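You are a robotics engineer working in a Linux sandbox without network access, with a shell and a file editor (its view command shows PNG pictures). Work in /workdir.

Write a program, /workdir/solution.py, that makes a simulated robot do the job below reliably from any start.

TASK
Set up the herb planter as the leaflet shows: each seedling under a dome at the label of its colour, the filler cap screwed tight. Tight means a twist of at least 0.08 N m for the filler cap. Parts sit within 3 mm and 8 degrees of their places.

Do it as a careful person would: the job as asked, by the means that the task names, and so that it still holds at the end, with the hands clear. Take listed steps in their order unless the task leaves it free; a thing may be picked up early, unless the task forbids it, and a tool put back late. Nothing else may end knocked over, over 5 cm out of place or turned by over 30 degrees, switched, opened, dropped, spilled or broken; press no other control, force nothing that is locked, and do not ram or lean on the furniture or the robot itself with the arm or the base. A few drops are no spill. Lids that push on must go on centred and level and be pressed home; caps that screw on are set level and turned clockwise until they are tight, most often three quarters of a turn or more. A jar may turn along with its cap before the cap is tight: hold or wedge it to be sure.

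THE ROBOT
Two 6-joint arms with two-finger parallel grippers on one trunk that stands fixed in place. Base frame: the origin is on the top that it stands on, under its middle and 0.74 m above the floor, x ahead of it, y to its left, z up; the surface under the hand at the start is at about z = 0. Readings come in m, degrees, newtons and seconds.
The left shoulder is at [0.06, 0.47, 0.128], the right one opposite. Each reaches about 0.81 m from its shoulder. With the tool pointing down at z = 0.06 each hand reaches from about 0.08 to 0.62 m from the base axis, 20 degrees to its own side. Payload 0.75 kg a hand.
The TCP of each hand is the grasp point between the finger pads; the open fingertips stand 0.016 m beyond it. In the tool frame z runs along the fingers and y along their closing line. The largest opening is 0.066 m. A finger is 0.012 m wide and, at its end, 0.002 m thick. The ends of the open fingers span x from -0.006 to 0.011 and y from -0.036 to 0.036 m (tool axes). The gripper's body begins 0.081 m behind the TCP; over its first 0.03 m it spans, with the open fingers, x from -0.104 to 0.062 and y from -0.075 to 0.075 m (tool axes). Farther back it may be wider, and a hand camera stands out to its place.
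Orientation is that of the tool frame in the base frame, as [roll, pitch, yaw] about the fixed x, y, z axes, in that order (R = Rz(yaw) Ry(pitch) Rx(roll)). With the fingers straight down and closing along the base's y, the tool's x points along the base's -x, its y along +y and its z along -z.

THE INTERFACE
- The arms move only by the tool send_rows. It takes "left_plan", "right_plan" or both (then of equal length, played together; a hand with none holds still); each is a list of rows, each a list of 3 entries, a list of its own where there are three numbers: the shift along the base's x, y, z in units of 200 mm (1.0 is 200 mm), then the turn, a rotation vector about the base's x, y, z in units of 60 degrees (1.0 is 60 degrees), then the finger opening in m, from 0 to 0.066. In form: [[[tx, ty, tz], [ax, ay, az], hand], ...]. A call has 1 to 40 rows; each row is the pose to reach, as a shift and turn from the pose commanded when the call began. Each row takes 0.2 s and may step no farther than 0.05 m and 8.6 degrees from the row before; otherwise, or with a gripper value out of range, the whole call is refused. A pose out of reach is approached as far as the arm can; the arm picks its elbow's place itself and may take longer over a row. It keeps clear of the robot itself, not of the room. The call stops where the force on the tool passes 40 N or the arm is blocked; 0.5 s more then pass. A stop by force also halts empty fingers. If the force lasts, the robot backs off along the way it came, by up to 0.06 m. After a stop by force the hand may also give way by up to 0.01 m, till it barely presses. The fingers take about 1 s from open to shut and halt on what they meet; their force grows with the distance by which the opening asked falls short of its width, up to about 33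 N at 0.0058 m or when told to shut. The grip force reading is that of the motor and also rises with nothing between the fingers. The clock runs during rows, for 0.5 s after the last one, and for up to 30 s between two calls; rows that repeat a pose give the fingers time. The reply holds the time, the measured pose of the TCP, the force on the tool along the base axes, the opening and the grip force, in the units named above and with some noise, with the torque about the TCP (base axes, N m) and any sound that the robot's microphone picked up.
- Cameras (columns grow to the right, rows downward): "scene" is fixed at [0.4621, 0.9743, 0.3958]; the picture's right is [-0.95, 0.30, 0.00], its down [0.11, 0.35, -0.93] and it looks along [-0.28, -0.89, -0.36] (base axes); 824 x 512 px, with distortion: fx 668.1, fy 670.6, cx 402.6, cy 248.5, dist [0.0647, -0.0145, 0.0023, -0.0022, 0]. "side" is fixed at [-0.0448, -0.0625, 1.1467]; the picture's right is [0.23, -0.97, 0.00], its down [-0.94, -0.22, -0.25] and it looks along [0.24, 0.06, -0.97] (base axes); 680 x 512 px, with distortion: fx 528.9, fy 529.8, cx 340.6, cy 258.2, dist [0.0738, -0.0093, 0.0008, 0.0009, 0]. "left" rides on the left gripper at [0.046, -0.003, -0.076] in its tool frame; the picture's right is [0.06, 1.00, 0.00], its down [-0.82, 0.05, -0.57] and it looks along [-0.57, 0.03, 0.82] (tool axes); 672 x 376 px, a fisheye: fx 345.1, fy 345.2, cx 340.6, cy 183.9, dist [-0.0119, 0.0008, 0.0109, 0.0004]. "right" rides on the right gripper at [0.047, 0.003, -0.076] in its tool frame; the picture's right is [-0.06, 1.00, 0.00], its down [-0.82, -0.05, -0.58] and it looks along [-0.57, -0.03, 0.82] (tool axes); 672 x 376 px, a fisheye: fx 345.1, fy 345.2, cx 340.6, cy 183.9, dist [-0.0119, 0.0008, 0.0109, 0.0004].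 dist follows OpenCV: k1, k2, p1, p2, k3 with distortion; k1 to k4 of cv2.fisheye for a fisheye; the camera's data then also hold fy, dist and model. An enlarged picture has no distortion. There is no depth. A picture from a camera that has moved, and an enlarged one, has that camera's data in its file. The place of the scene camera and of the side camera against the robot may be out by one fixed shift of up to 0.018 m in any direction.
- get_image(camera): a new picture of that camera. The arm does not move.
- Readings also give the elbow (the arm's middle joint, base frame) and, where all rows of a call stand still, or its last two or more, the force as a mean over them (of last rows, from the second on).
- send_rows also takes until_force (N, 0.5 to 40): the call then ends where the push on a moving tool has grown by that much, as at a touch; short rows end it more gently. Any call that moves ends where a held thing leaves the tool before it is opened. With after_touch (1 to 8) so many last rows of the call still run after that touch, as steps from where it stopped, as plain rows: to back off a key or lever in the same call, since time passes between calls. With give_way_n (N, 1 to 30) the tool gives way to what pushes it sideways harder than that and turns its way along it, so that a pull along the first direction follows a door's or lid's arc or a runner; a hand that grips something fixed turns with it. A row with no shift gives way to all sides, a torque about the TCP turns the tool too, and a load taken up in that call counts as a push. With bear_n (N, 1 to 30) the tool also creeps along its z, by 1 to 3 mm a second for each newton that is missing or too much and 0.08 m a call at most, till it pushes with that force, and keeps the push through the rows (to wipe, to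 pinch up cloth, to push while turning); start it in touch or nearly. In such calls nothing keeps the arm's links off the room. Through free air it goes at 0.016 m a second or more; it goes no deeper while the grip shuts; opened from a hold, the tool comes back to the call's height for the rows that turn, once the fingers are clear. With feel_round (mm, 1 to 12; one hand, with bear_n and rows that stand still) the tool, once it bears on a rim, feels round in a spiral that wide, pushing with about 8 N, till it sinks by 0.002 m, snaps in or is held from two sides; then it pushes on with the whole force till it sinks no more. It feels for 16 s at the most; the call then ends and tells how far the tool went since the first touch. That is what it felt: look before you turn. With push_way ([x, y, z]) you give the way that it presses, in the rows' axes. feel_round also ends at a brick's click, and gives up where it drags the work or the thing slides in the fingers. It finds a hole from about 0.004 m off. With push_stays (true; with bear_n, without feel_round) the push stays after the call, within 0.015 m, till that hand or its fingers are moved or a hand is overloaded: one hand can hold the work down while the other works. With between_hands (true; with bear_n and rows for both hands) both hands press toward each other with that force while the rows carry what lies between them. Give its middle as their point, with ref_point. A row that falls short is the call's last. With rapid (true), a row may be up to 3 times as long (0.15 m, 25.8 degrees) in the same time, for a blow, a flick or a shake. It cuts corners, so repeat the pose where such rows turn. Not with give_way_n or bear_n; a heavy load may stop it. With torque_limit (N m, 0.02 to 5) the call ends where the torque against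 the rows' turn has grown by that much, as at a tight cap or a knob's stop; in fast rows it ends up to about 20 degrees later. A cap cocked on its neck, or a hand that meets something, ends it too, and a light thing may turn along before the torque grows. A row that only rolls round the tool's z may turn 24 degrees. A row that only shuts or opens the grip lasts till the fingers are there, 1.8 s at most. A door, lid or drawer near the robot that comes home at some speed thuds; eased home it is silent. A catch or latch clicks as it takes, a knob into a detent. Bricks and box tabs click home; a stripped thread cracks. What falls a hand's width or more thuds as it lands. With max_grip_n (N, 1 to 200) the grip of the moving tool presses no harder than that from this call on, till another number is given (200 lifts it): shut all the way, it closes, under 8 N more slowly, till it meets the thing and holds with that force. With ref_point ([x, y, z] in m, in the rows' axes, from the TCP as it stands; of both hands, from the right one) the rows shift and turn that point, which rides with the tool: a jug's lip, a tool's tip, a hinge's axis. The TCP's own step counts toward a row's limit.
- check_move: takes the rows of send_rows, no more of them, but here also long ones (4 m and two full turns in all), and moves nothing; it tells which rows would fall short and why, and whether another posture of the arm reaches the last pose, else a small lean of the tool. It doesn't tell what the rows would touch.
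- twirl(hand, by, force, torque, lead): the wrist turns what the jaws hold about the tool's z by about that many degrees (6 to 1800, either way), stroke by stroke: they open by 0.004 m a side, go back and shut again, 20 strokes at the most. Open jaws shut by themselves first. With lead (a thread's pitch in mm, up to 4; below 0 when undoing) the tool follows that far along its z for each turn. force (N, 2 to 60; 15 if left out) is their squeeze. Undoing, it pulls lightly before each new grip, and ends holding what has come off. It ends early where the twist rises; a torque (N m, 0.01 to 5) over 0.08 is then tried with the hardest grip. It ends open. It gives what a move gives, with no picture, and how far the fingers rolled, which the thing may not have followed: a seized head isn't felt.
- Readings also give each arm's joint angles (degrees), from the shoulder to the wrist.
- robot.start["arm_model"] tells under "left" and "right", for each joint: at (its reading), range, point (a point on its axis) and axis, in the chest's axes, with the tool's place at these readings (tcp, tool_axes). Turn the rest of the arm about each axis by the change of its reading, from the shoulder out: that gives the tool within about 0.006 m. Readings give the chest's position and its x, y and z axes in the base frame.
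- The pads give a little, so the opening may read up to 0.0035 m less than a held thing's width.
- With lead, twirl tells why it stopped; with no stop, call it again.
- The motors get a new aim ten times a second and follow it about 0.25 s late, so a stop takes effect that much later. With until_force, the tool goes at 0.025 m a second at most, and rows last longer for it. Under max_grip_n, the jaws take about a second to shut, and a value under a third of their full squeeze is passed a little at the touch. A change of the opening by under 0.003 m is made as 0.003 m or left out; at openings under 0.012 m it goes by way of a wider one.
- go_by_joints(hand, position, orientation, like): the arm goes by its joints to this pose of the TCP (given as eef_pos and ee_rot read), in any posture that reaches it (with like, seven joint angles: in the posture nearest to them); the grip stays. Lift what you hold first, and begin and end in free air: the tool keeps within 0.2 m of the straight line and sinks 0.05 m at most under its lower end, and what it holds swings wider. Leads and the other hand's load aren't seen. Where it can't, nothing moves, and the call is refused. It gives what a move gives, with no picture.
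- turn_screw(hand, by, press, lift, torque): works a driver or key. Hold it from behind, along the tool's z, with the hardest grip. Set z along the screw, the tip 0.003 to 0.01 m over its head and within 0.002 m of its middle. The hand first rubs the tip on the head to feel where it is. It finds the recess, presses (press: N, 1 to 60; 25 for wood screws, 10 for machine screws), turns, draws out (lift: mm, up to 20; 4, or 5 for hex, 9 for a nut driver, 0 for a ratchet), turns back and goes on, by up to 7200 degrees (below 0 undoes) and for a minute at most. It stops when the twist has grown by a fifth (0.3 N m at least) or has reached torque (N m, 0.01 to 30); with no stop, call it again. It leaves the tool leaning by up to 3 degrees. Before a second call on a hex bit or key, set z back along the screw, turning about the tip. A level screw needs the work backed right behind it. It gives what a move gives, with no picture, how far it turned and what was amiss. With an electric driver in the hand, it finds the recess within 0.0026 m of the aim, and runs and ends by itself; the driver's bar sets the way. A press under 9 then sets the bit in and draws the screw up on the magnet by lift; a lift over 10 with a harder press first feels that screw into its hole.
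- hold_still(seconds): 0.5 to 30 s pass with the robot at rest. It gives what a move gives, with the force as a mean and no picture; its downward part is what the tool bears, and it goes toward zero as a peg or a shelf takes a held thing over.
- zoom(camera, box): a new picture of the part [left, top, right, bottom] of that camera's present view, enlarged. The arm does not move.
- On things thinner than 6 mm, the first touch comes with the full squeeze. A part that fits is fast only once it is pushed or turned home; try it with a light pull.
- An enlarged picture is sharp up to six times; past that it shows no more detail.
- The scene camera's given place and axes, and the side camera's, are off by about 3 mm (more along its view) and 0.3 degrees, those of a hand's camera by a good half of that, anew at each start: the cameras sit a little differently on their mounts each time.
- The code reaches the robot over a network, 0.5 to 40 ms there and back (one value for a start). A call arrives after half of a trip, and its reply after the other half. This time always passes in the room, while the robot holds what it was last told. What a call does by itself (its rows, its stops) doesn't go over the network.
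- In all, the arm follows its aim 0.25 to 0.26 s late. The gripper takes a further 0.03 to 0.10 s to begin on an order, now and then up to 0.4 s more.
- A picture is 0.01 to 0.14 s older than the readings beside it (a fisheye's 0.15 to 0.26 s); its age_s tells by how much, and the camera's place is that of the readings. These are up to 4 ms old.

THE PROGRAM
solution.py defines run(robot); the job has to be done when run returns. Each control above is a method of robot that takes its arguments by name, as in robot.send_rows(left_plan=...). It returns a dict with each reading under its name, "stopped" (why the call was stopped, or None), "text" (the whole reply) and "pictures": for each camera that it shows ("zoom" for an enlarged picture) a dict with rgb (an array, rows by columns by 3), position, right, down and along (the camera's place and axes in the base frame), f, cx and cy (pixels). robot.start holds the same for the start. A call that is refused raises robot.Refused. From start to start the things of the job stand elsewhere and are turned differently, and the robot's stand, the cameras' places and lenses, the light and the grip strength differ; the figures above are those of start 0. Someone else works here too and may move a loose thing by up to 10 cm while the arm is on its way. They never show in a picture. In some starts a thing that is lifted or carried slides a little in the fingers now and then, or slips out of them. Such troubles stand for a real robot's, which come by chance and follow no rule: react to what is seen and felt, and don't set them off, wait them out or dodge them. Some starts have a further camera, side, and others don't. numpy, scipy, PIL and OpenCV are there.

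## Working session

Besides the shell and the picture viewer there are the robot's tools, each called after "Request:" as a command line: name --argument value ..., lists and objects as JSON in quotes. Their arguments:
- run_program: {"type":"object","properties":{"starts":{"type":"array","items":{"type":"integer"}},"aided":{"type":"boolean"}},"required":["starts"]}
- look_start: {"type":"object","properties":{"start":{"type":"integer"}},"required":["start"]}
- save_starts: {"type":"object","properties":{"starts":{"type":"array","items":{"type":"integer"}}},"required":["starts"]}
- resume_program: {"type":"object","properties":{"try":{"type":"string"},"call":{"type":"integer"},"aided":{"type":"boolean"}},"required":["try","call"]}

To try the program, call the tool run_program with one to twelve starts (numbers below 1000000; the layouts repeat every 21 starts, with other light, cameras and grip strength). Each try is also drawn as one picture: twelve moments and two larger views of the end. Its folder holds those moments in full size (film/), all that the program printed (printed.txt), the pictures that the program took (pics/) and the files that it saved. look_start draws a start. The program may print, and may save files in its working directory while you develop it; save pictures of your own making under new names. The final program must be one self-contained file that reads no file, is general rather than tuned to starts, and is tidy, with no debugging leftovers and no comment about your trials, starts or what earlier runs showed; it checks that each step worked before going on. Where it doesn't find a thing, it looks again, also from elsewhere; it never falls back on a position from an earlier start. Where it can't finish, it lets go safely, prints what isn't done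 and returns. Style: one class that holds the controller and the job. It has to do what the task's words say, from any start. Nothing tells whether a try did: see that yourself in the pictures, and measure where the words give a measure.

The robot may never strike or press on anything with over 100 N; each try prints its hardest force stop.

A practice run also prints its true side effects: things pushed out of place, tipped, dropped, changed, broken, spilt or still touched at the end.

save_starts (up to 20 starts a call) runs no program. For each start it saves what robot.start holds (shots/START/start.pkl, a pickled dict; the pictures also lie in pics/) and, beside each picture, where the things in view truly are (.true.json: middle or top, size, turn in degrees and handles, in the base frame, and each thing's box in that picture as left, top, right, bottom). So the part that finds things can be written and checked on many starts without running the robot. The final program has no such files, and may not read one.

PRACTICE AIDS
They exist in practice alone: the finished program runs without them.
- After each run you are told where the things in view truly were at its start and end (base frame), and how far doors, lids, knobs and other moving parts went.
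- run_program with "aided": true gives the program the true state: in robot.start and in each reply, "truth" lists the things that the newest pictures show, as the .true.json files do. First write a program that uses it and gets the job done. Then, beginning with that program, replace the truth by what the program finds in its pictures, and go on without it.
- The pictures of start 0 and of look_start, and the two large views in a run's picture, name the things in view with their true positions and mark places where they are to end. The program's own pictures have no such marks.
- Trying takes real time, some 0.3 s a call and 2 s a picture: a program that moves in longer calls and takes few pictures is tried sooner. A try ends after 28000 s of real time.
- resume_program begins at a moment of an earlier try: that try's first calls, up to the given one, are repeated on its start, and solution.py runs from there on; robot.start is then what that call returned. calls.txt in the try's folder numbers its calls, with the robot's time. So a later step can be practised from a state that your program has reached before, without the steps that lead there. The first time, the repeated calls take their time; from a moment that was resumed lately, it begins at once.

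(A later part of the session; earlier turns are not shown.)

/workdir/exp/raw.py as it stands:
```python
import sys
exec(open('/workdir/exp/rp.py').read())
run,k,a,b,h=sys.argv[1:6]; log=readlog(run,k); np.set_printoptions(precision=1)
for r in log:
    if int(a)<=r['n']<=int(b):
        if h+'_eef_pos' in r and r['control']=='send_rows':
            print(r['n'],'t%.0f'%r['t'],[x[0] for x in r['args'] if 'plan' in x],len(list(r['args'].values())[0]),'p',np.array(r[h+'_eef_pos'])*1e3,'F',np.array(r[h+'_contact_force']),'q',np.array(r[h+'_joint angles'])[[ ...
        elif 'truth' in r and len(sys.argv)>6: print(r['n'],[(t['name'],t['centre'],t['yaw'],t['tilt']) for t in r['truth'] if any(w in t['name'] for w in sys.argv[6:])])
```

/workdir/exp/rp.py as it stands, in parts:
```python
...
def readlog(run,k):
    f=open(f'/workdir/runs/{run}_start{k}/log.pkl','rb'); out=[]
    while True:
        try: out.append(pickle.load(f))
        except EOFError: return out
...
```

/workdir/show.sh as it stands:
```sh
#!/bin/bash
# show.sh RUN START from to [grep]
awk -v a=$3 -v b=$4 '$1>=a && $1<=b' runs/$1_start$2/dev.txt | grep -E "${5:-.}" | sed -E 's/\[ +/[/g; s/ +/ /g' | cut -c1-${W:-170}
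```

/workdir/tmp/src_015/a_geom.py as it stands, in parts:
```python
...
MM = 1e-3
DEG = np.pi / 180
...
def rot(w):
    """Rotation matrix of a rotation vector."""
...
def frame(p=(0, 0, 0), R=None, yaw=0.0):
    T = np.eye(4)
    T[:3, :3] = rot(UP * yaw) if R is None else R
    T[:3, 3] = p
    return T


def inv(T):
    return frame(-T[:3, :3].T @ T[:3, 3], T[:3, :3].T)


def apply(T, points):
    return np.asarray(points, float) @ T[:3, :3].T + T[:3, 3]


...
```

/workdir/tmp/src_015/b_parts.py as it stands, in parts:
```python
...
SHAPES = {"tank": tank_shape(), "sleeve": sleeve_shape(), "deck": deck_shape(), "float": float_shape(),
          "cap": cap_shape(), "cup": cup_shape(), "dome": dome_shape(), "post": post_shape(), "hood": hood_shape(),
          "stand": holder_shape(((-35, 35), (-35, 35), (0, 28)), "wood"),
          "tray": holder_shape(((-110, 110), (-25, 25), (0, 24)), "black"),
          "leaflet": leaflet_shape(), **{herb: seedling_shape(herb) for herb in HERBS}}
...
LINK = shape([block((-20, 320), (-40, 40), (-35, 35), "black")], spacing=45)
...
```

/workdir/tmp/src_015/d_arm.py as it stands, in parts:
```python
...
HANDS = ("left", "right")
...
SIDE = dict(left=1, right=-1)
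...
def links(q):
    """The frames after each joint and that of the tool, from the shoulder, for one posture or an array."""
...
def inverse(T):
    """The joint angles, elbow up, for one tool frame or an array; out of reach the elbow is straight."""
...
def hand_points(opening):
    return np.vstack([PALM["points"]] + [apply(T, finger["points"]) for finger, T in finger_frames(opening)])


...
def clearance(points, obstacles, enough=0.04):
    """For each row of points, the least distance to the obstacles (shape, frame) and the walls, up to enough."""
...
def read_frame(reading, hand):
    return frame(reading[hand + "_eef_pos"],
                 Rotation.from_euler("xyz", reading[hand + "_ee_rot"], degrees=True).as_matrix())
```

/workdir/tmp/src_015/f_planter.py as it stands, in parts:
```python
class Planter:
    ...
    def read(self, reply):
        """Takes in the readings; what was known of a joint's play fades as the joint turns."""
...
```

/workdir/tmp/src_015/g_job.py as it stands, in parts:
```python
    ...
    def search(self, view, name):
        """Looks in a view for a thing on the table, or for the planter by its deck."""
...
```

```bash
cd /workdir && python3 exp/raw.py 015 58 548 600 right deck post | cut -c1-210
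```

```text
548 t1478 ['l'] 4 p [ 265.9 -446.5  297.8] F [-0.1  0.3 -0.4] q [  6. -26. 102.   0. 106.   7.] w65.8 
549 [('planter deck', [0.225, -0.093, 0.085], -99.0, 0), ('lamp post', [0.268, -0.1, 0.159], -99.0, 0)]
550 t1488 ['l'] 40 p [ 266.  -446.5  297.8] F [-0.8 -0.4  0.5] q [  6. -26. 102.   0. 106.   7.] w65.8 
551 t1490 ['l'] 9 p [ 266.  -446.5  297.8] F [-0.4  0.2 -0.7] q [  6. -26. 102.   0. 106.   7.] w65.8 
552 t1499 ['r'] 40 p [159.2 -15.  255.2] F [ -4.  -20.2 -10.1] q [ 78.  26.  48.   0. 108.  78.] w65.8 
553 t1504 ['r'] 21 p [139.3  48.9  65.5] F [-1.2 -9.2 -0.3] q [81. 40. 61.  0. 81. 82.] w65.8 
554 [('planter deck', [0.225, -0.093, 0.085], -99.0, 0), ('lamp post', [0.268, -0.1, 0.159], -99.0, 0)]
555 t1506 ['r'] 6 p [142.7  49.7  46.5] F [-1.  -0.1  0.5] q [81. 41. 63.  0. 78. 82.] w53.8 
556 [('planter deck', [0.225, -0.093, 0.085], -99.0, 0), ('lamp post', [0.268, -0.1, 0.159], -99.0, 0)]
557 t1508 ['r'] 6 p [141.9  48.1  25.8] F [0.5 1.4 0.5] q [81. 42. 65.  0. 75. 82.] w53.8 
558 t1510 ['r'] 4 p [142.7  50.4  29.8] F [ 0.9  2.1 -1.2] q [81. 42. 64.  0. 75. 82.] w53.8 
559 t1511 ['r'] 4 p [142.3  47.8  25.2] F [ -0.6 -14.3  -3.1] q [81. 42. 66.  0. 75. 82.] w53.8 
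560 t1512 ['r'] 4 p [142.   49.2  27.6] F [ 2.  11.3  0. ] q [81. 42. 65.  0. 75. 82.] w53.8 
561 t1514 ['r'] 9 p [142.2  49.5  27.6] F [-0.9 -1.9 -0.1] q [81. 42. 65.  0. 75. 82.] w33.2 
562 t1517 ['r'] 9 p [142.9  49.1  68.2] F [ -0.9 -10.7  -5.6] q [81. 39. 61.  0. 81. 81.] w33.2 
563 t1526 ['r'] 40 p [143.   47.6 112.5] F [-3.5 -9.1 -4.8] q [76. 24. 82. 17. 58. 69.] w33.2 
564 t1527 ['r'] 4 p [143.2  48.  112.6] F [1.3 8.4 0. ] q [76. 24. 82. 17. 58. 69.] w66.0 
565 t1529 ['r'] 9 p [143.6  47.7 111.8] F [ 2.6 12.6  1.2] q [75. 24. 82. 17. 58. 69.] w0.0 
566 t1530 ['r'] 4 p [143.7  47.8 112.1] F [1.9 7.9 1.9] q [75. 24. 82. 18. 58. 68.] w20.0 
567 t1539 ['r'] 40 p [ 272.  -442.3  296.8] F [11.   2.6  7.3] q [  7. -25. 101.   1. 105.   7.] w20.0 
568 t1541 ['r'] 5 p [ 269.2 -445.1  297. ] F [8.6 0.3 8.4] q [  7. -25. 101.   0. 106.   7.] w20.0 
569 t1547 ['l'] 30 p [ 268.6 -445.2  296.3] F [5.9 0.3 4.3] q [  7. -25. 102.   0. 106.   7.] w20.0 
570 t1550 ['l'] 12 p [ 268.5 -445.2  296.3] F [3.2 0.5 1. ] q [  7. -25. 102.   0. 106.   7.] w20.0 
571 [('planter deck', [0.3, -0.111, 0.09], -124.0, 37), ('lamp post', [0.373, -0.144, 0.124], -123.0, 39), ('post holder', [0.415, -0.468, 0.014], -102.0, 0)]
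572 t1560 ['l'] 14 p [ 268.3 -445.2  296.5] F [ 1.7 -0.1  0.8] q [  7. -26. 102.   0. 106.   7.] w20.0 
573 [('planter deck', [0.3, -0.111, 0.09], -124.0, 37), ('lamp post', [0.373, -0.144, 0.124], -123.0, 39), ('post holder', [0.415, -0.468, 0.014], -102.0, 0)]
574 [('planter deck', [0.3, -0.111, 0.09], -124.0, 37), ('lamp post', [0.373, -0.144, 0.124], -123.0, 39), ('post holder', [0.415, -0.468, 0.014], -102.0, 0)]
575 t1567 ['l'] 26 p [ 268.2 -445.3  296.7] F [1.5 0.4 0.5] q [  7. -26. 102.   0. 106.   7.] w20.0 
576 [('planter deck', [0.3, -0.111, 0.09], -124.0, 37), ('lamp post', [0.373, -0.144, 0.124], -123.0, 39)]
577 [('planter deck', [0.3, -0.111, 0.09], -124.0, 37), ('lamp post', [0.373, -0.144, 0.124], -123.0, 39)]
578 t1574 ['l'] 30 p [ 268.1 -445.3  296.8] F [ 1.  -0.6 -0.2] q [  7. -26. 102.   0. 106.   7.] w20.0 
579 t1584 ['r'] 40 p [ 283.3 -110.3  325.9] F [ -9.5 -13.7 -11.2] q [ 52.  10.  59.  13. 102. -49.] w65.6 
580 t1592 ['r'] 37 p [168.7  72.5  66. ] F [ 0.3 -2.2 -0.8] q [ 84.  46.  50. -16.  85. -89.] w65.6 
581 [('planter deck', [0.3, -0.111, 0.09], -124.0, 37), ('lamp post', [0.373, -0.144, 0.124], -123.0, 39)]
582 t1594 ['r'] 6 p [168.   70.7  46.1] F [ 1.1 -1.7  0.1] q [ 84.  46.  54. -16.  82. -88.] w53.6 
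583 [('planter deck', [0.3, -0.111, 0.09], -124.0, 37), ('lamp post', [0.373, -0.144, 0.124], -123.0, 39)]
584 t1596 ['r'] 6 p [168.   69.8  28.8] F [ -0.8 -10.1  -1. ] q [ 84.  47.  55. -16.  79. -87.] w53.6 
585 t1597 ['r'] 4 p [166.6  71.2  29.1] F [ -0.8 -17.3  -2.5] q [ 84.  48.  55. -16.  80. -87.] w53.6 
586 t1600 ['r'] 9 p [166.5  71.3  29.5] F [ 1.7 20.8  3.6] q [ 84.  48.  55. -16.  80. -87.] w33.2 
587 t1602 ['r'] 9 p [166.3  71.5  69.3] F [ 1.2 24.  -0.4] q [ 84.  46.  51. -16.  85. -89.] w33.2 
588 t1612 ['r'] 40 p [271.1  -5.1 450.7] F [ 0.5 16.7  5.7] q [  88.   20.   48.  -73.   86. -107.] w33.2 
589 t1616 ['r'] 18 p [ 263.7 -106.5  284.2] F [-1.3 -1.4 -5. ] q [  68.   11.   66.  -15.  101. -106.] w33.2 
590 [('planter deck', [0.3, -0.111, 0.09], -124.0, 37), ('lamp post', [0.373, -0.144, 0.124], -123.0, 39)]
591 t1625 ['l'] 35 p [ 264.1 -106.6  285.1] F [ 0.2  1.6 -0.4] q [  68.   11.   66.  -15.  101. -106.] w33.2 
592 [('planter deck', [0.3, -0.111, 0.09], -124.0, 37), ('lamp post', [0.373, -0.144, 0.124], -123.0, 39)]
593 [('planter deck', [0.3, -0.111, 0.09], -124.0, 37), ('lamp post', [0.373, -0.144, 0.124], -123.0, 39)]
594 t1634 ['l'] 35 p [ 264.  -106.7  285.5] F [ 0.5  0.3 -0.8] q [  68.   11.   66.  -15.  101. -106.] w33.2 
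595 t1635 ['r'] 4 p [ 263.4 -102.7  275.3] F [-0.7 -5.7 -7.2] q [  68.   11.   68.  -15.   98. -106.] w33.2 
596 [('planter deck', [0.3, -0.111, 0.09], -124.0, 37), ('lamp post', [0.373, -0.144, 0.124], -123.0, 39)]
597 t1644 ['l'] 34 p [ 263.1 -102.4  276.4] F [ 0.1 -0.6 -3. ] q [  68.   11.   68.  -15.   99. -106.] w33.2 
598 [('planter deck', [0.3, -0.111, 0.09], -124.0, 37), ('lamp post', [0.373, -0.144, 0.124], -123.0, 39)]
599 [('planter deck', [0.3, -0.111, 0.09], -124.0, 37), ('lamp post', [0.373, -0.144, 0.124], -123.0, 39)]
600 t1654 ['l'] 40 p [ 262.9 -102.5  276.8] F [ 0.2  0.3 -1.8] q [  68.   11.   68.  -15.   99. -106.] w33.2 
```

```bash
cd /workdir && cat exp/rp.py | head -60; cat > exp/pathclear.py <<'EOF'
import sys
exec(open('/workdir/exp/rp.py').read())
run,k,a,b=sys.argv[1:5]; log=readlog(run,k); np.set_printoptions(precision=0,suppress=True)
post=frame([.268,-.1,.079],yaw=-99*DEG)
prev=None
for r in log:
    if 'left_eef_pos' in r:
        if int(a)<=r['n']<=int(b) and r['control']=='send_rows':
            for h in HANDS:
                if h+'_plan' in r['args']:
                    T0=read_frame(prev,h); sh=frame([.06,.47*SIDE[h],.128]); out=[]
                    for row in r['args'][h+'_plan']:
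                        T=frame(T0[:3,3]+np.array(row[0])*.2,rot(np.array(row[1])*60*DEG)@T0[:3,:3]); q=inverse(inv(sh)@T); F=links(q)
                        pts=[apply(T,hand_points(.066)),apply(sh@F[2],LINK['points']),apply(sh@F[1],LINK['points'])]
                        out.append([clearance(p[None],[(SHAPES['post'],post)],.3)[0]/MM for p in pts]+list(T[:3,3]/MM))
                    out=np.array(out); print(r['n'],h,'min hand/fore/upper',out[:,:3].min(0),'at',out[out[:,:3].min(1).argmin(),3:],'zmax',out[:,5].max().round(), [l for l in r['text'].split('\n') if 'heard' in l or 'joints allow' in l])
        prev=r
EOF
python3 exp/pathclear.py 015 58 549 572
```

```text
# passive replay helpers:  P,log=load('010',9[,state]);  for n,view in views(P,log,a,b): ...
import sys,pickle,glob,os
exec(''.join(open(f).read() for f in sorted(glob.glob('/workdir/src/[a-z]_*.py'))))
np.set_printoptions(precision=2,suppress=True,linewidth=200)
def readlog(run,k):
    f=open(f'/workdir/runs/{run}_start{k}/log.pkl','rb'); out=[]
    while True:
        try: out.append(pickle.load(f))
        except EOFError: return out
class Fake:
    def __init__(s,start): s.start=start
class Rp(Planter):
    def call(s,control,**a): return s.pending
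def load(run,k,n=None):
    log=readlog(run,k); P=Rp(Fake(log[0]))
    if n is not None:
        fs=[f for f in sorted(glob.glob(f'/workdir/runs/{run}_start{k}/state_*.pkl')) if int(f[-8:-4])<=n]
        P.__dict__.update(pickle.load(open(fs[-1],'rb'))); P.shapes=dict(SHAPES,deck=deck_shape(P.labels or ()))
        for name,v in P.nodes.items(): v['shape']=P.shapes.get(name.split()[0])
    else: P.n=0; P.add("leaflet", "table", frame([0.5, 0, 0], yaw=-np.pi / 2), spread(0.01, 0.01), "leaflet"); P.nodes["leaflet"]["length"]=0
    return P,log
def views(P,log,upto):
    for r in log:
        if P.n<r['n']<=upto:
            if 'left_eef_pos' in r: P.read(r)
            elif r['control'] in('get_image','zoom'):
                P.pending=r; P.truth=r.get('truth'); h=r['args']['camera']
                yield r['n'],(P.look(h) if r['control']=='get_image' else P.look(h,np.array([.3,0,0])))
    P.n=upto
def overlay(view,found,pad=25,size=330,label=''):
    uv=project(view['lens'],apply(found['pose'],found['edges']['P'])); c=(uv.min(0)+uv.max(0))/2; h=(uv.max(0)-uv.min(0)).max()/2+pad; z=size/(2*h)
    M=np.array([[z,0,size/2-c[0]*z],[0,z,size/2-c[1]*z]]); im=cv2.warpAffine(np.clip(view['rgb'][...,::-1]*1.15,0,255).astype(np.uint8),M,(size,size),flags=cv2.INTER_CUBIC)
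    for u,q,e in zip(uv*z+M[:,2],found['quality'],found['residual']):
        cv2.circle(im,tuple(int(x) for x in np.round(u*8)),8,(0,255,0) if q>.25 and abs(e)<1.2*view['blur'] else (0,0,255) if q>.25 else (255,0,255),-1,shift=3)
    cv2.putText(im,label+' %.2f/%d'%(found['share'],found['length']),(3,15),0,.5,(0,255,255),1); return im
def sheet(ims,cols,name='/workdir/tmp/m.jpg'):
    ims=list(ims)
    while len(ims)%cols: ims.append(ims[0]*0)
    cv2.imwrite(name,np.vstack([np.hstack(ims[i:i+cols]) for i in range(0,len(ims),cols)]),[cv2.IMWRITE_JPEG_QUALITY,88])
550 left min hand/fore/upper [ 87. 123. 300.] at [169.  88. 193.] zmax 289.0 ["left joints allow a turn about the tool's z of: [180.0, -160.0]"]
551 left min hand/fore/upper [300. 300. 300.] at [281. 427. 295.] zmax 297.0 ["left joints allow a turn about the tool's z of: [180.0, -160.0]"]
552 right min hand/fore/upper [ 31. 153. 181.] at [242. -86. 283.] zmax 311.0 ["right joints allow a turn about the tool's z of: [90.0, -250.0]"]
553 right min hand/fore/upper [ 83. 102. 126.] at [137.  27. 176.] zmax 253.0 ["right joints allow a turn about the tool's z of: [90.0, -250.0]"]
555 right min hand/fore/upper [ 98. 101. 120.] at [142.  49.  47.] zmax 51.0 ["right joints allow a turn about the tool's z of: [90.0, -250.0]"]
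557 right min hand/fore/upper [ 98. 101. 112.] at [142.  48.  32.] zmax 32.0 ["right joints allow a turn about the tool's z of: [90.0, -250.0]"]
558 right min hand/fore/upper [ 98. 101. 120.] at [142.  49.  30.] zmax 31.0 ["right joints allow a turn about the tool's z of: [90.0, -250.0]"]
559 right min hand/fore/upper [ 98. 101. 119.] at [142.  49.  27.] zmax 28.0 ["right joints allow a turn about the tool's z of: [90.0, -250.0]"]
560 right min hand/fore/upper [ 98. 101. 119.] at [143.  48.  27.] zmax 28.0 ["right joints allow a turn about the tool's z of: [90.0, -250.0]"]
561 right min hand/fore/upper [ 95.  99. 118.] at [144.  49.  26.] zmax 26.0 ["right joints allow a turn about the tool's z of: [90.0, -250.0]"]
562 right min hand/fore/upper [ 97. 100. 128.] at [143.  53.  46.] zmax 85.0 ["right joints allow a turn about the tool's z of: [90.0, -250.0]"]
563 right min hand/fore/upper [ 55.  61. 142.] at [140.  43. 126.] zmax 390.0 ["right joints allow a turn about the tool's z of: [100.0, -240.0]"]
564 right min hand/fore/upper [ 56.  59. 191.] at [144.  46. 115.] zmax 115.0 ["right joints allow a turn about the tool's z of: [100.0, -240.0]", 'heard: thud']
565 right min hand/fore/upper [ 57.  60. 191.] at [143.  48. 113.] zmax 113.0 ["right joints allow a turn about the tool's z of: [100.0, -240.0]"]
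566 right min hand/fore/upper [ 57.  59. 191.] at [144.  47. 109.] zmax 109.0 ["right joints allow a turn about the tool's z of: [100.0, -240.0]"]
567 right min hand/fore/upper [ -6.  56. 178.] at [267. -70. 180.] zmax 286.0 ["right joints allow a turn about the tool's z of: [160.0, -180.0]"]
568 right min hand/fore/upper [190. 189. 187.] at [ 270. -444.  297.] zmax 297.0 ["right joints allow a turn about the tool's z of: [160.0, -180.0]"]
569 left min hand/fore/upper [150. 254. 300.] at [249. 113. 278.] zmax 304.0 ["left joints allow a turn about the tool's z of: [80.0, -270.0]"]
570 left min hand/fore/upper [ 94. 204. 300.] at [204.  67. 263.] zmax 274.0 ["left joints allow a turn about the tool's z of: [60.0, -280.0]"]
572 left min hand/fore/upper [ 70. 165. 300.] at [208.  44. 246.] zmax 257.0 ["left joints allow a turn about the tool's z of: [20.0, -320.0]"]
```

```bash
cd /workdir && python3 - <<'EOF'
import glob,collections,numpy as np,re
D=collections.defaultdict(list); N=collections.defaultdict(list)
for f in sorted(glob.glob('runs/01[25]_start*/dev.txt')):
    last=None;n=0
    for l in open(f):
        w=l.split()
        if len(w)<5: continue
        if w[3]=='doubt': last=float(w[-1]); n+=1
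        if w[3]=='OVER':
            if last is not None and 'table' not in w[4:7]: D[w[4]].append(last); N[w[4]].append(n)
            last=None;n=0
for k,v in D.items(): print(k,len(v),np.sort(v)[-5:],'looks',np.bincount(N[k]))
# post tracking stats when truly right
L=[]
for f in sorted(glob.glob('runs/01[25]_start*/dev.txt')):
    for l in open(f):
        m=re.search(r'post +True sh (\S+) len +(\d+) shown (\S+) .*err \[(.*?)\] tilt (\S+)/(\d+)',l)
        if m: L.append((float(m[1]),int(m[2]),float(m[3]),np.linalg.norm(np.array(m[4].split(),float)),abs(float(m[5])-int(m[6]))))
L=np.array(L); bad=(L[:,3]>20)|(L[:,4]>10)
print('good',(~bad).sum(),'share pct',np.percentile(L[~bad,0],[2,10,25,50]),'len',np.percentile(L[~bad,1],[2,10,25,50]))
print('bad',bad.sum()); print(np.round(L[bad][:,:4],2).tolist()[:60])
EOF
```

```text
float 22 [0.37 0.37 0.41 0.42 0.42] looks [ 0 21  1]
deck 24 [0.85 0.86 0.87 0.88 1.35] looks [ 0  0 13 11]
cap 22 [0.43 0.43 0.43 0.44 0.53] looks [ 0 21  0  1]
cup 64 [0.34 0.34 0.34 0.35 0.36] looks [ 0 64]
green 21 [0.46 0.47 0.47 0.55 0.59] looks [ 0 19  2]
purple 23 [0.54 0.55 0.61 0.61 0.61] looks [ 0 15  8]
yellow 22 [0.62 0.63 0.66 0.67 0.7 ] looks [ 0 14  8]
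dome 53 [0.46 0.46 0.47 0.47 0.47] looks [ 0 52  1]
post 16 [0.46 0.47 0.53 0.55 0.59] looks [0 4 9 3]
hood 16 [0.61 0.74 0.8  0.8  2.72] looks [ 0  1 11  4]
good 276 share pct [0.615 0.82  0.86  0.93 ] len [14.  19.5 34.5 68. ]
bad 19
[[0.74, 57.0, 0.72, 79.1], [0.89, 20.0, 0.96, 427.55], [0.56, 64.0, 0.87, 437.35], [0.56, 49.0, 0.81, 460.29], [0.68, 74.0, 0.98, 475.46], [0.59, 66.0, 1.0, 475.48], [0.7, 12.0, 0.06, 113.56], [0.62, 27.0, 0.33, 122.79], [0.6, 56.0, 0.38, 123.5], [0.59, 13.0, 0.29, 123.57], [0.57, 8.0, 0.07, 123.21], [0.68, 22.0, 0.85, 116.52], [0.88, 77.0, 0.35, 2.77], [0.97, 86.0, 0.36, 3.49], [0.92, 88.0, 0.93, 3.08], [0.99, 75.0, 0.37, 4.06], [0.99, 61.0, 0.24, 2.92], [0.99, 23.0, 0.3, 2.95], [0.97, 77.0, 0.4, 3.59]]
```

```bash
cd /workdir && python3 - <<'EOF'
import glob,collections,numpy as np,re
for f in sorted(glob.glob('runs/01[25]_start*/dev.txt')):
    out=[]
    for l in open(f):
        m=re.search(r'post +(True|False) sh (\S+) len +(\d+) shown (\S+) .*err \[(.*?)\] tilt (\S+)/(\d+)',l)
        if m and np.linalg.norm(np.array(m[5].split(),float))<20 and abs(float(m[6])-int(m[7]))<10 and float(m[2])<.76: out.append('%s:%s/%s/%s'%(l.split()[0],m[2],m[3],m[4]))
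    if out: print(f[5:16],' '.join(out)[:300])
EOF
```

```text
012_start26 415:0.58/35/1.00 428:0.62/10/0.58
012_start32 70:0.64/130/0.86 406:0.69/64/0.86
012_start37 57:0.59/27/0.34 345:0.66/21/0.34
015_start43 555:0.70/65/0.86 557:0.72/69/0.89
015_start45 52:0.56/115/0.84 423:0.46/37/0.86 464:0.70/11/0.17
015_start48 123:0.75/23/0.85 478:0.61/35/0.87
015_start56 459:0.64/79/0.87 462:0.63/69/0.64 464:0.59/61/0.56 474:0.57/54/0.64
015_start61 405:0.69/94/1.00
```

```bash
cd /workdir && W=700 python3 exp/ev.py 015 43 51 61 46 56 44; cat exp/zz.py
```

```text
== 43 44 MISSING ['sleeve', 'post'] | 60 SABOTAGE float [156 -48 110] tilt 19 | 62 DROPPED float [158 -48 110] | 71 FOUND fallen float [141 -67 15] err [-5 0 0] tilt 96.9/97 | 305 SABOTAGE purple [369 495 102] tilt 15 | 307 DROPPED purple [368 494 102] | 316 FOUND fallen purple [360 495 13] err [-1 -1 0] tilt 81.2/82 | 369 !right row 10 (right hand): held thing left tool | 370 DROPPED dome 1 [243 59 200] | 378 !dome 1 lost x8 | 456 !dome 1 cannot be found x13 | 456 FAILED dome [0.351, 0.053, 0.029] 136 | 486 SABOTAGE dome 3 [306 -113 93] tilt 18 | 488 DROPPED dome 3 [307 -113 91] | 499 FOUND fallen dome 3 [354 -293 29] err [-5 -2 0] tilt 90.0/90 | 516 WIGGLE dome 3 0.9000 | 517 WIGGLE dome 3 1.800
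== 51 45 MISSING ['dome 3', 'sleeve', 'post'] | 50 FOUND dome 3 [243 -492 -0] err [-1 -1 -0] tilt 0.0/0 | 183 SABOTAGE cup 1 [194 250 104] tilt 26 | 185 DROPPED cup 1 [194 249 104] | 191 !cup 1 lost | 194 !left arm was stopped: out of reach x3 | 200 !cup 1 lost | 205 !left arm was stopped: out of reach x4 | 214 !cup 1 lost x2 | 224 !left arm was stopped: out of reach x4 | 227 FAILED cup | 283 !left arm was stopped: out of reach | 290 !tank lost | 300 !cup 1 lost | 320 !tank lost | 321 DROPPED green [146 379 2] | 336 FOUND fallen green [151 372 14] err [1 -1 1] tilt 81.2/82 | 347 !left arm was stopped: out of reach | 356 !tank lost x8 | 492 FAILED green [0.149, 0.356, 0.077] 37 | 536 SABOTAGE yello
== 61 44 MISSING ['dome 3', 'sleeve', 'post'] | 49 FOUND dome 3 [284 -435 -0] err [2 2 -0] tilt 0.0/0 | 121 !cap lost | 123 FOUND cap [400 -272 -0] err [1 3 -0] tilt 0.0/0 | 132 SABOTAGE cap [230 -72 129] tilt 17 | 134 DROPPED cap [230 -71 129] | 135 !no place to look from x5 | 180 !cap cannot be found x12 | 180 FAILED cap [0.198, -0.075, 0.016] 180 | 190 SABOTAGE cup 1 [283 329 78] tilt 14 | 192 DROPPED cup 1 [284 329 78] | 397 SABOTAGE post [410 -381 98] tilt 16 | 399 DROPPED post [410 -381 99] | 408 FOUND fallen post [229 -395 8] err [0 -0 6] tilt 86.7/90
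== 46 44 MISSING ['sleeve', 'post'] | 60 SABOTAGE float [436 -347 103] tilt 18 | 62 DROPPED float [436 -347 104] | 71 FOUND fallen float [450 -331 13] err [-3 -1 -0] tilt 96.6/97 | 71 !no way to bring float to its place x13 | 71 FAILED float [0.483, -0.297, 0.009] 97 | 214 !left row 32 (left hand): held thing left tool | 215 DROPPED cup 3 [179 107 141] | 224 FOUND fallen cup 3 [186 120 78] err [-1 -0 0] tilt 0.3/0 | 232 SABOTAGE cup 3 [177 70 140] tilt 11 | 234 DROPPED cup 3 [177 70 141] | 235 !no place to look from x5 | 279 !cup 3 cannot be found x12 | 279 FAILED cup [0.163, 0.063, 0.066] 0 | 330 !cup 3 cannot be found x14 | 330 FAILED yellow [0.342, 0.224, 0.044] 0 | 372 !cup 3 cannot be found x
== 56 44 MISSING ['dome 3', 'sleeve', 'post'] | 49 FOUND dome 3 [285 -473 -0] err [2 2 -0] tilt 0.0/0 | 69 SABOTAGE float [103 -287 128] tilt 17 | 71 DROPPED float [103 -287 128] | 80 FOUND fallen float [103 -286 14] err [-1 -0 0] tilt 96.5/97 | 80 !no way to bring float to its place x13 | 80 FAILED float [0.087, -0.326, 0.009] 97 | 110 !cap lost | 112 FOUND cap [387 -334 -0] err [-0 2 -0] tilt 0.0/0 | 297 !left row 4 (left hand): force on tool passed its limit at 40 N  | 302 !left row 3 (left hand): force on tool passed its limit at 40 N  | 326 SABOTAGE yellow [182 64 101] tilt 25 | 328 DROPPED yellow [183 64 100] | 364 SABOTAGE dome 1 [254 -291 85] tilt 18 | 366 DROPPED dome 1 [254 -292 86] | 37
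== 44 44 MISSING ['cup 3', 'sleeve', 'post'] | 83 FOUND cup 3 [277 450 0] err [7 -2 0] tilt 0.0/0 | 212 SABOTAGE cup 1 [163 222 94] tilt 16 | 214 DROPPED cup 1 [162 221 95] | 225 FOUND fallen cup 1 [110 218 17] err [5 -2 1] tilt 72.1/72 | 333 SABOTAGE yellow [357 282 77] tilt 11 | 335 DROPPED yellow [357 282 78] | 366 !yellow lost | 374 FOUND fallen yellow [192 297 14] err [6 -2 0] tilt 82.7/82 | 441 SABOTAGE dome 2 [172 -367 77] tilt 16 | 443 DROPPED dome 2 [173 -368 77] | 452 FOUND fallen dome 2 [214 -386 0] err [3 -2 0] tilt 0.0/0 | 484 SABOTAGE dome 3 [256 -211 100] tilt 17 | 486 DROPPED dome 3 [256 -211 100] | 495 FOUND fallen dome 3 [268 -251 0] err [3 -2 -0] tilt 0.0/0 | 522 SABOTAGE post [
# zz.py cols size RUN:START:CALL[:x0,y0,x1,y1]  raw pictures from log -> tmp/m.jpg
import sys,pickle,cv2,numpy as np
def pic(run,k,n,cache={}):
    if (run,k) not in cache:
        cache.clear(); f=open(f'/workdir/runs/{run}_start{k}/log.pkl','rb'); d={}
        while True:
            try: r=pickle.load(f)
            except EOFError: break
            if r['control'] in('get_image','zoom'): d[r['n']]=list(r['pictures'].values())[0]['rgb']
        cache[run,k]=d
    d=cache[run,k]; return d[min(d,key=lambda m:abs(m-n))]
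cols,size=int(sys.argv[1]),int(sys.argv[2]); ims=[]
for a in sys.argv[3:]:
    r,k,n,*box=a.split(':'); im=pic(r,k,int(n))[...,::-1]
    if box: x0,y0,x1,y1=map(int,box[0].split(',')); im=im[y0:y1,x0:x1]
    z=size/max(im.shape[:2]); im=cv2.resize(np.clip(im*1.25,0,255).astype(np.uint8),None,fx=z,fy=z,interpolation=cv2.INTER_CUBIC)[:size,:size]
    t=np.zeros((size,size,3),np.uint8); t[:im.shape[0],:im.shape[1]]=im; cv2.putText(t,f'{k}:{n}',(5,18),0,.6,(255,255,0),2); ims.append(t)
while len(ims)%cols: ims.append(ims[0]*0)
cv2.imwrite('/workdir/tmp/m.jpg',np.vstack([np.hstack(ims[i:i+cols]) for i in range(0,len(ims),cols)]),[cv2.IMWRITE_JPEG_QUALITY,90])
```

```bash
cd /workdir && W=200 ./show.sh 015 43 371 395 'look|FALLEN|dome 1|TROUB' | head -24; W=220 ./show.sh 015 51 186 196 'look|cup 1|PLAN|REPLY|travel'
```

```text
 375 1025 1331 look left tcp [182.78 277.44 484.61]
 375 1025 1331 dome 1 None
 375 1025 1331 FALLEN? dome 1
 375 1025 1344 dome 1 True sh 0.66 len 25 shown 0.92 chi 2.6 d [-6.90 12.75 6.32] [-8.16 -1.91 -0.01] err [-137.21 130.74 82.31] tilt 82.4/136
 377 1044 1356 look left tcp [155.16 246.89 260.72]
 378 1044 1361 look left zoom tcp [155.15 246.87 260.82]
 378 1044 1362 dome 1 False sh 0.43 len 76 shown 0.92 chi 5.6 d [-0.39 9.72 5.10] [-2.26 4.59 0.00] err [-137.22 130.73 82.33] tilt 82.4/136
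 378 1044 1362 TROUBLE the dome 1 is not where it was
 380 1051 1369 look left tcp [161.70 137.70 305.01]
 380 1051 1370 dome 1 False sh 0.56 len 37 shown 0.85 chi 62.3 d [1.24 -22.19 -18.43] [-4.81 3.19 0.32] err [-137.22 130.73 82.33] tilt 82.4/136
 380 1051 1370 FALLEN? dome 1
 382 1070 1411 look left tcp [211.72 116.31 291.50]
 382 1070 1411 dome 1 False sh 0.45 len 27 shown 0.76 chi 3.5 d [-1.61 -11.57 -4.60] [-2.56 0.95 -0.01] err [-137.19 130.76 82.33] tilt 82.4/136
 382 1070 1411 FALLEN? dome 1
 384 1091 1448 look left tcp [128.19 235.20 365.27]
 384 1091 1449 dome 1 False sh 0.54 len 27 shown 0.92 chi 2.0 d [-1.81 -3.76 -0.28] [-1.54 -1.18 -0.03] err [-137.25 130.73 82.34] tilt 82.4/136
 384 1091 1449 FALLEN? dome 1
 384 1091 1474 dome 1 True sh 0.71 len 38 shown 0.91 chi 0.0 d [-0.27 0.10 0.38] [-1.20 0.64 0.00] err [-166.98 128.16 79.74] tilt 80.1/136
 386 1109 1487 look left tcp [122.71 120.78 262.95]
 387 1109 1492 look left zoom tcp [122.81 120.91 263.03]
 387 1109 1493 dome 1 False sh 0.33 len 64 shown 0.98 chi 140.6 d [3.48 2.65 -10.09] [2.42 0.78 0.07] err [-166.95 128.19 79.75] tilt 80.1/136
 387 1109 1493 TROUBLE the dome 1 is not where it was
 389 1114 1498 look left tcp [125.07 151.24 290.22]
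 389 1114 1498 dome 1 False sh 0.53 len 35 shown 0.83 chi 444.3 d [17.93 6.66 -9.47] [2.54 10.57 1.18] err [-166.95 128.19 79.75] tilt 80.1/136
 187 536 645 travel left miss [0.01 -0.03 0.00 -0.05 -0.11 -0.13] q [-85.44 -25.54 107.43 7.68 97.92 -86.59]
 188 536 647 look left tcp [98.68 251.62 269.01]
 188 536 647 cup 1 False sh 0.00 len 0 shown 0.94 chi 0.0 d [0.02 -0.00 0.00] [-0.00 0.00 -0.00] 
 188 536 647 FALLEN? cup 1
 188 536 651 cup 1 False sh 0.53 len 30 shown 0.74 chi 2.5 d [11.35 -5.56 1.92] [-7.07 -15.45 -0.00] 
 189 544 655 travel left miss [0.29 -0.10 0.02 -0.00 -0.01 0.32] q [-59.43 -31.88 117.65 6.31 97.93 -136.04]
 190 544 657 look left tcp [164.77 325.13 238.66]
 191 544 659 look left zoom tcp [165.13 325.01 238.80]
 191 544 660 cup 1 False sh 0.26 len 53 shown 0.87 chi 0.5 d [1.31 0.12 -1.30] [-1.39 -7.21 -0.01] 
 191 544 660 TROUBLE the cup 1 is not where it was
 192 548 662 travel left miss [0.08 0.07 -0.08 -0.12 0.01 -0.13] q [-68.51 -33.65 112.65 6.82 104.28 -129.40]
 193 548 664 look left tcp [137.47 322.43 270.37]
 193 548 665 cup 1 True sh 0.70 len 46 shown 1.00 chi 2.9 d [-2.73 -12.44 -13.50] [-14.86 2.60 0.01] 
 193 548 666 PLAN cup 1 left lean 15 cost 0.6 None
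 194 554 669 REPLY None ["left hand out of reach, approached as far as the arm can: row 21 (row 21: the arm would meet the robot's body; short by 0.004 m and 1.0 degrees)"]
 194 554 671 PLAN cup 1 left lean 7 cost 0.8 None
 195 563 676 REPLY None ["left hand out of reach, approached as far as the arm can: row 40 (row 40: the arm would meet the robot's body; short by 0.004 m and 0.0 degrees)"]
 195 563 677 PLAN cup 1 left lean -15 cost 1.0 None
```

```bash
cd /workdir && python3 exp/zz.py 3 500 015:43:375 015:43:380 015:43:382 015:51:188 015:51:190 015:51:191; W=250 ./show.sh 015 51 192 230 'REPLY|cup 1 +(True|False)' | head; grep -h "out of reach" runs/01[25]*/dev.txt | grep REPLY | sed -E 's/.*\(row [0-9]+: //; s/; short.*//' | sort | uniq -c
```

```text
 193 548 665 cup 1 True sh 0.70 len 46 shown 1.00 chi 2.9 d [-2.73 -12.44 -13.50] [-14.86 2.60 0.01] 
 194 554 669 REPLY None ["left hand out of reach, approached as far as the arm can: row 21 (row 21: the arm would meet the robot's body; short by 0.004 m and 1.0 degrees)"]
 195 563 676 REPLY None ["left hand out of reach, approached as far as the arm can: row 40 (row 40: the arm would meet the robot's body; short by 0.004 m and 0.0 degrees)"]
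 197 574 684 REPLY None ["left hand out of reach, approached as far as the arm can: row 9 (row 9: the arm would meet the robot's body; short by 0.008 m and 0.0 degrees)"]
 200 588 696 cup 1 False sh 0.44 len 89 shown 1.00 chi 7.9 d [9.14 1.20 -4.59] [2.75 -12.74 -0.08] 
 202 595 702 cup 1 False sh 0.43 len 36 shown 0.96 chi 5.4 d [-5.58 -1.39 7.07] [-1.19 3.20 -0.04] 
 204 603 719 cup 1 True sh 0.67 len 47 shown 1.00 chi 2.0 d [3.74 0.39 -5.23] [1.88 -5.27 -0.02] 
 205 608 722 REPLY None ["left hand out of reach, approached as far as the arm can: row 20 (row 20: the arm would meet the robot's body; short by 0.004 m and 0.0 degrees)"]
 207 622 732 REPLY None ["left hand out of reach, approached as far as the arm can: row 20 (row 20: the arm would meet the robot's body; short by 0.013 m and 0.0 degrees)"]
 209 632 740 REPLY None ["left hand out of reach, approached as far as the arm can: row 3 (row 3: the arm would meet the robot's body; short by 0.016 m and 0.0 degrees)"]
     26 the arm would meet the robot's body
```

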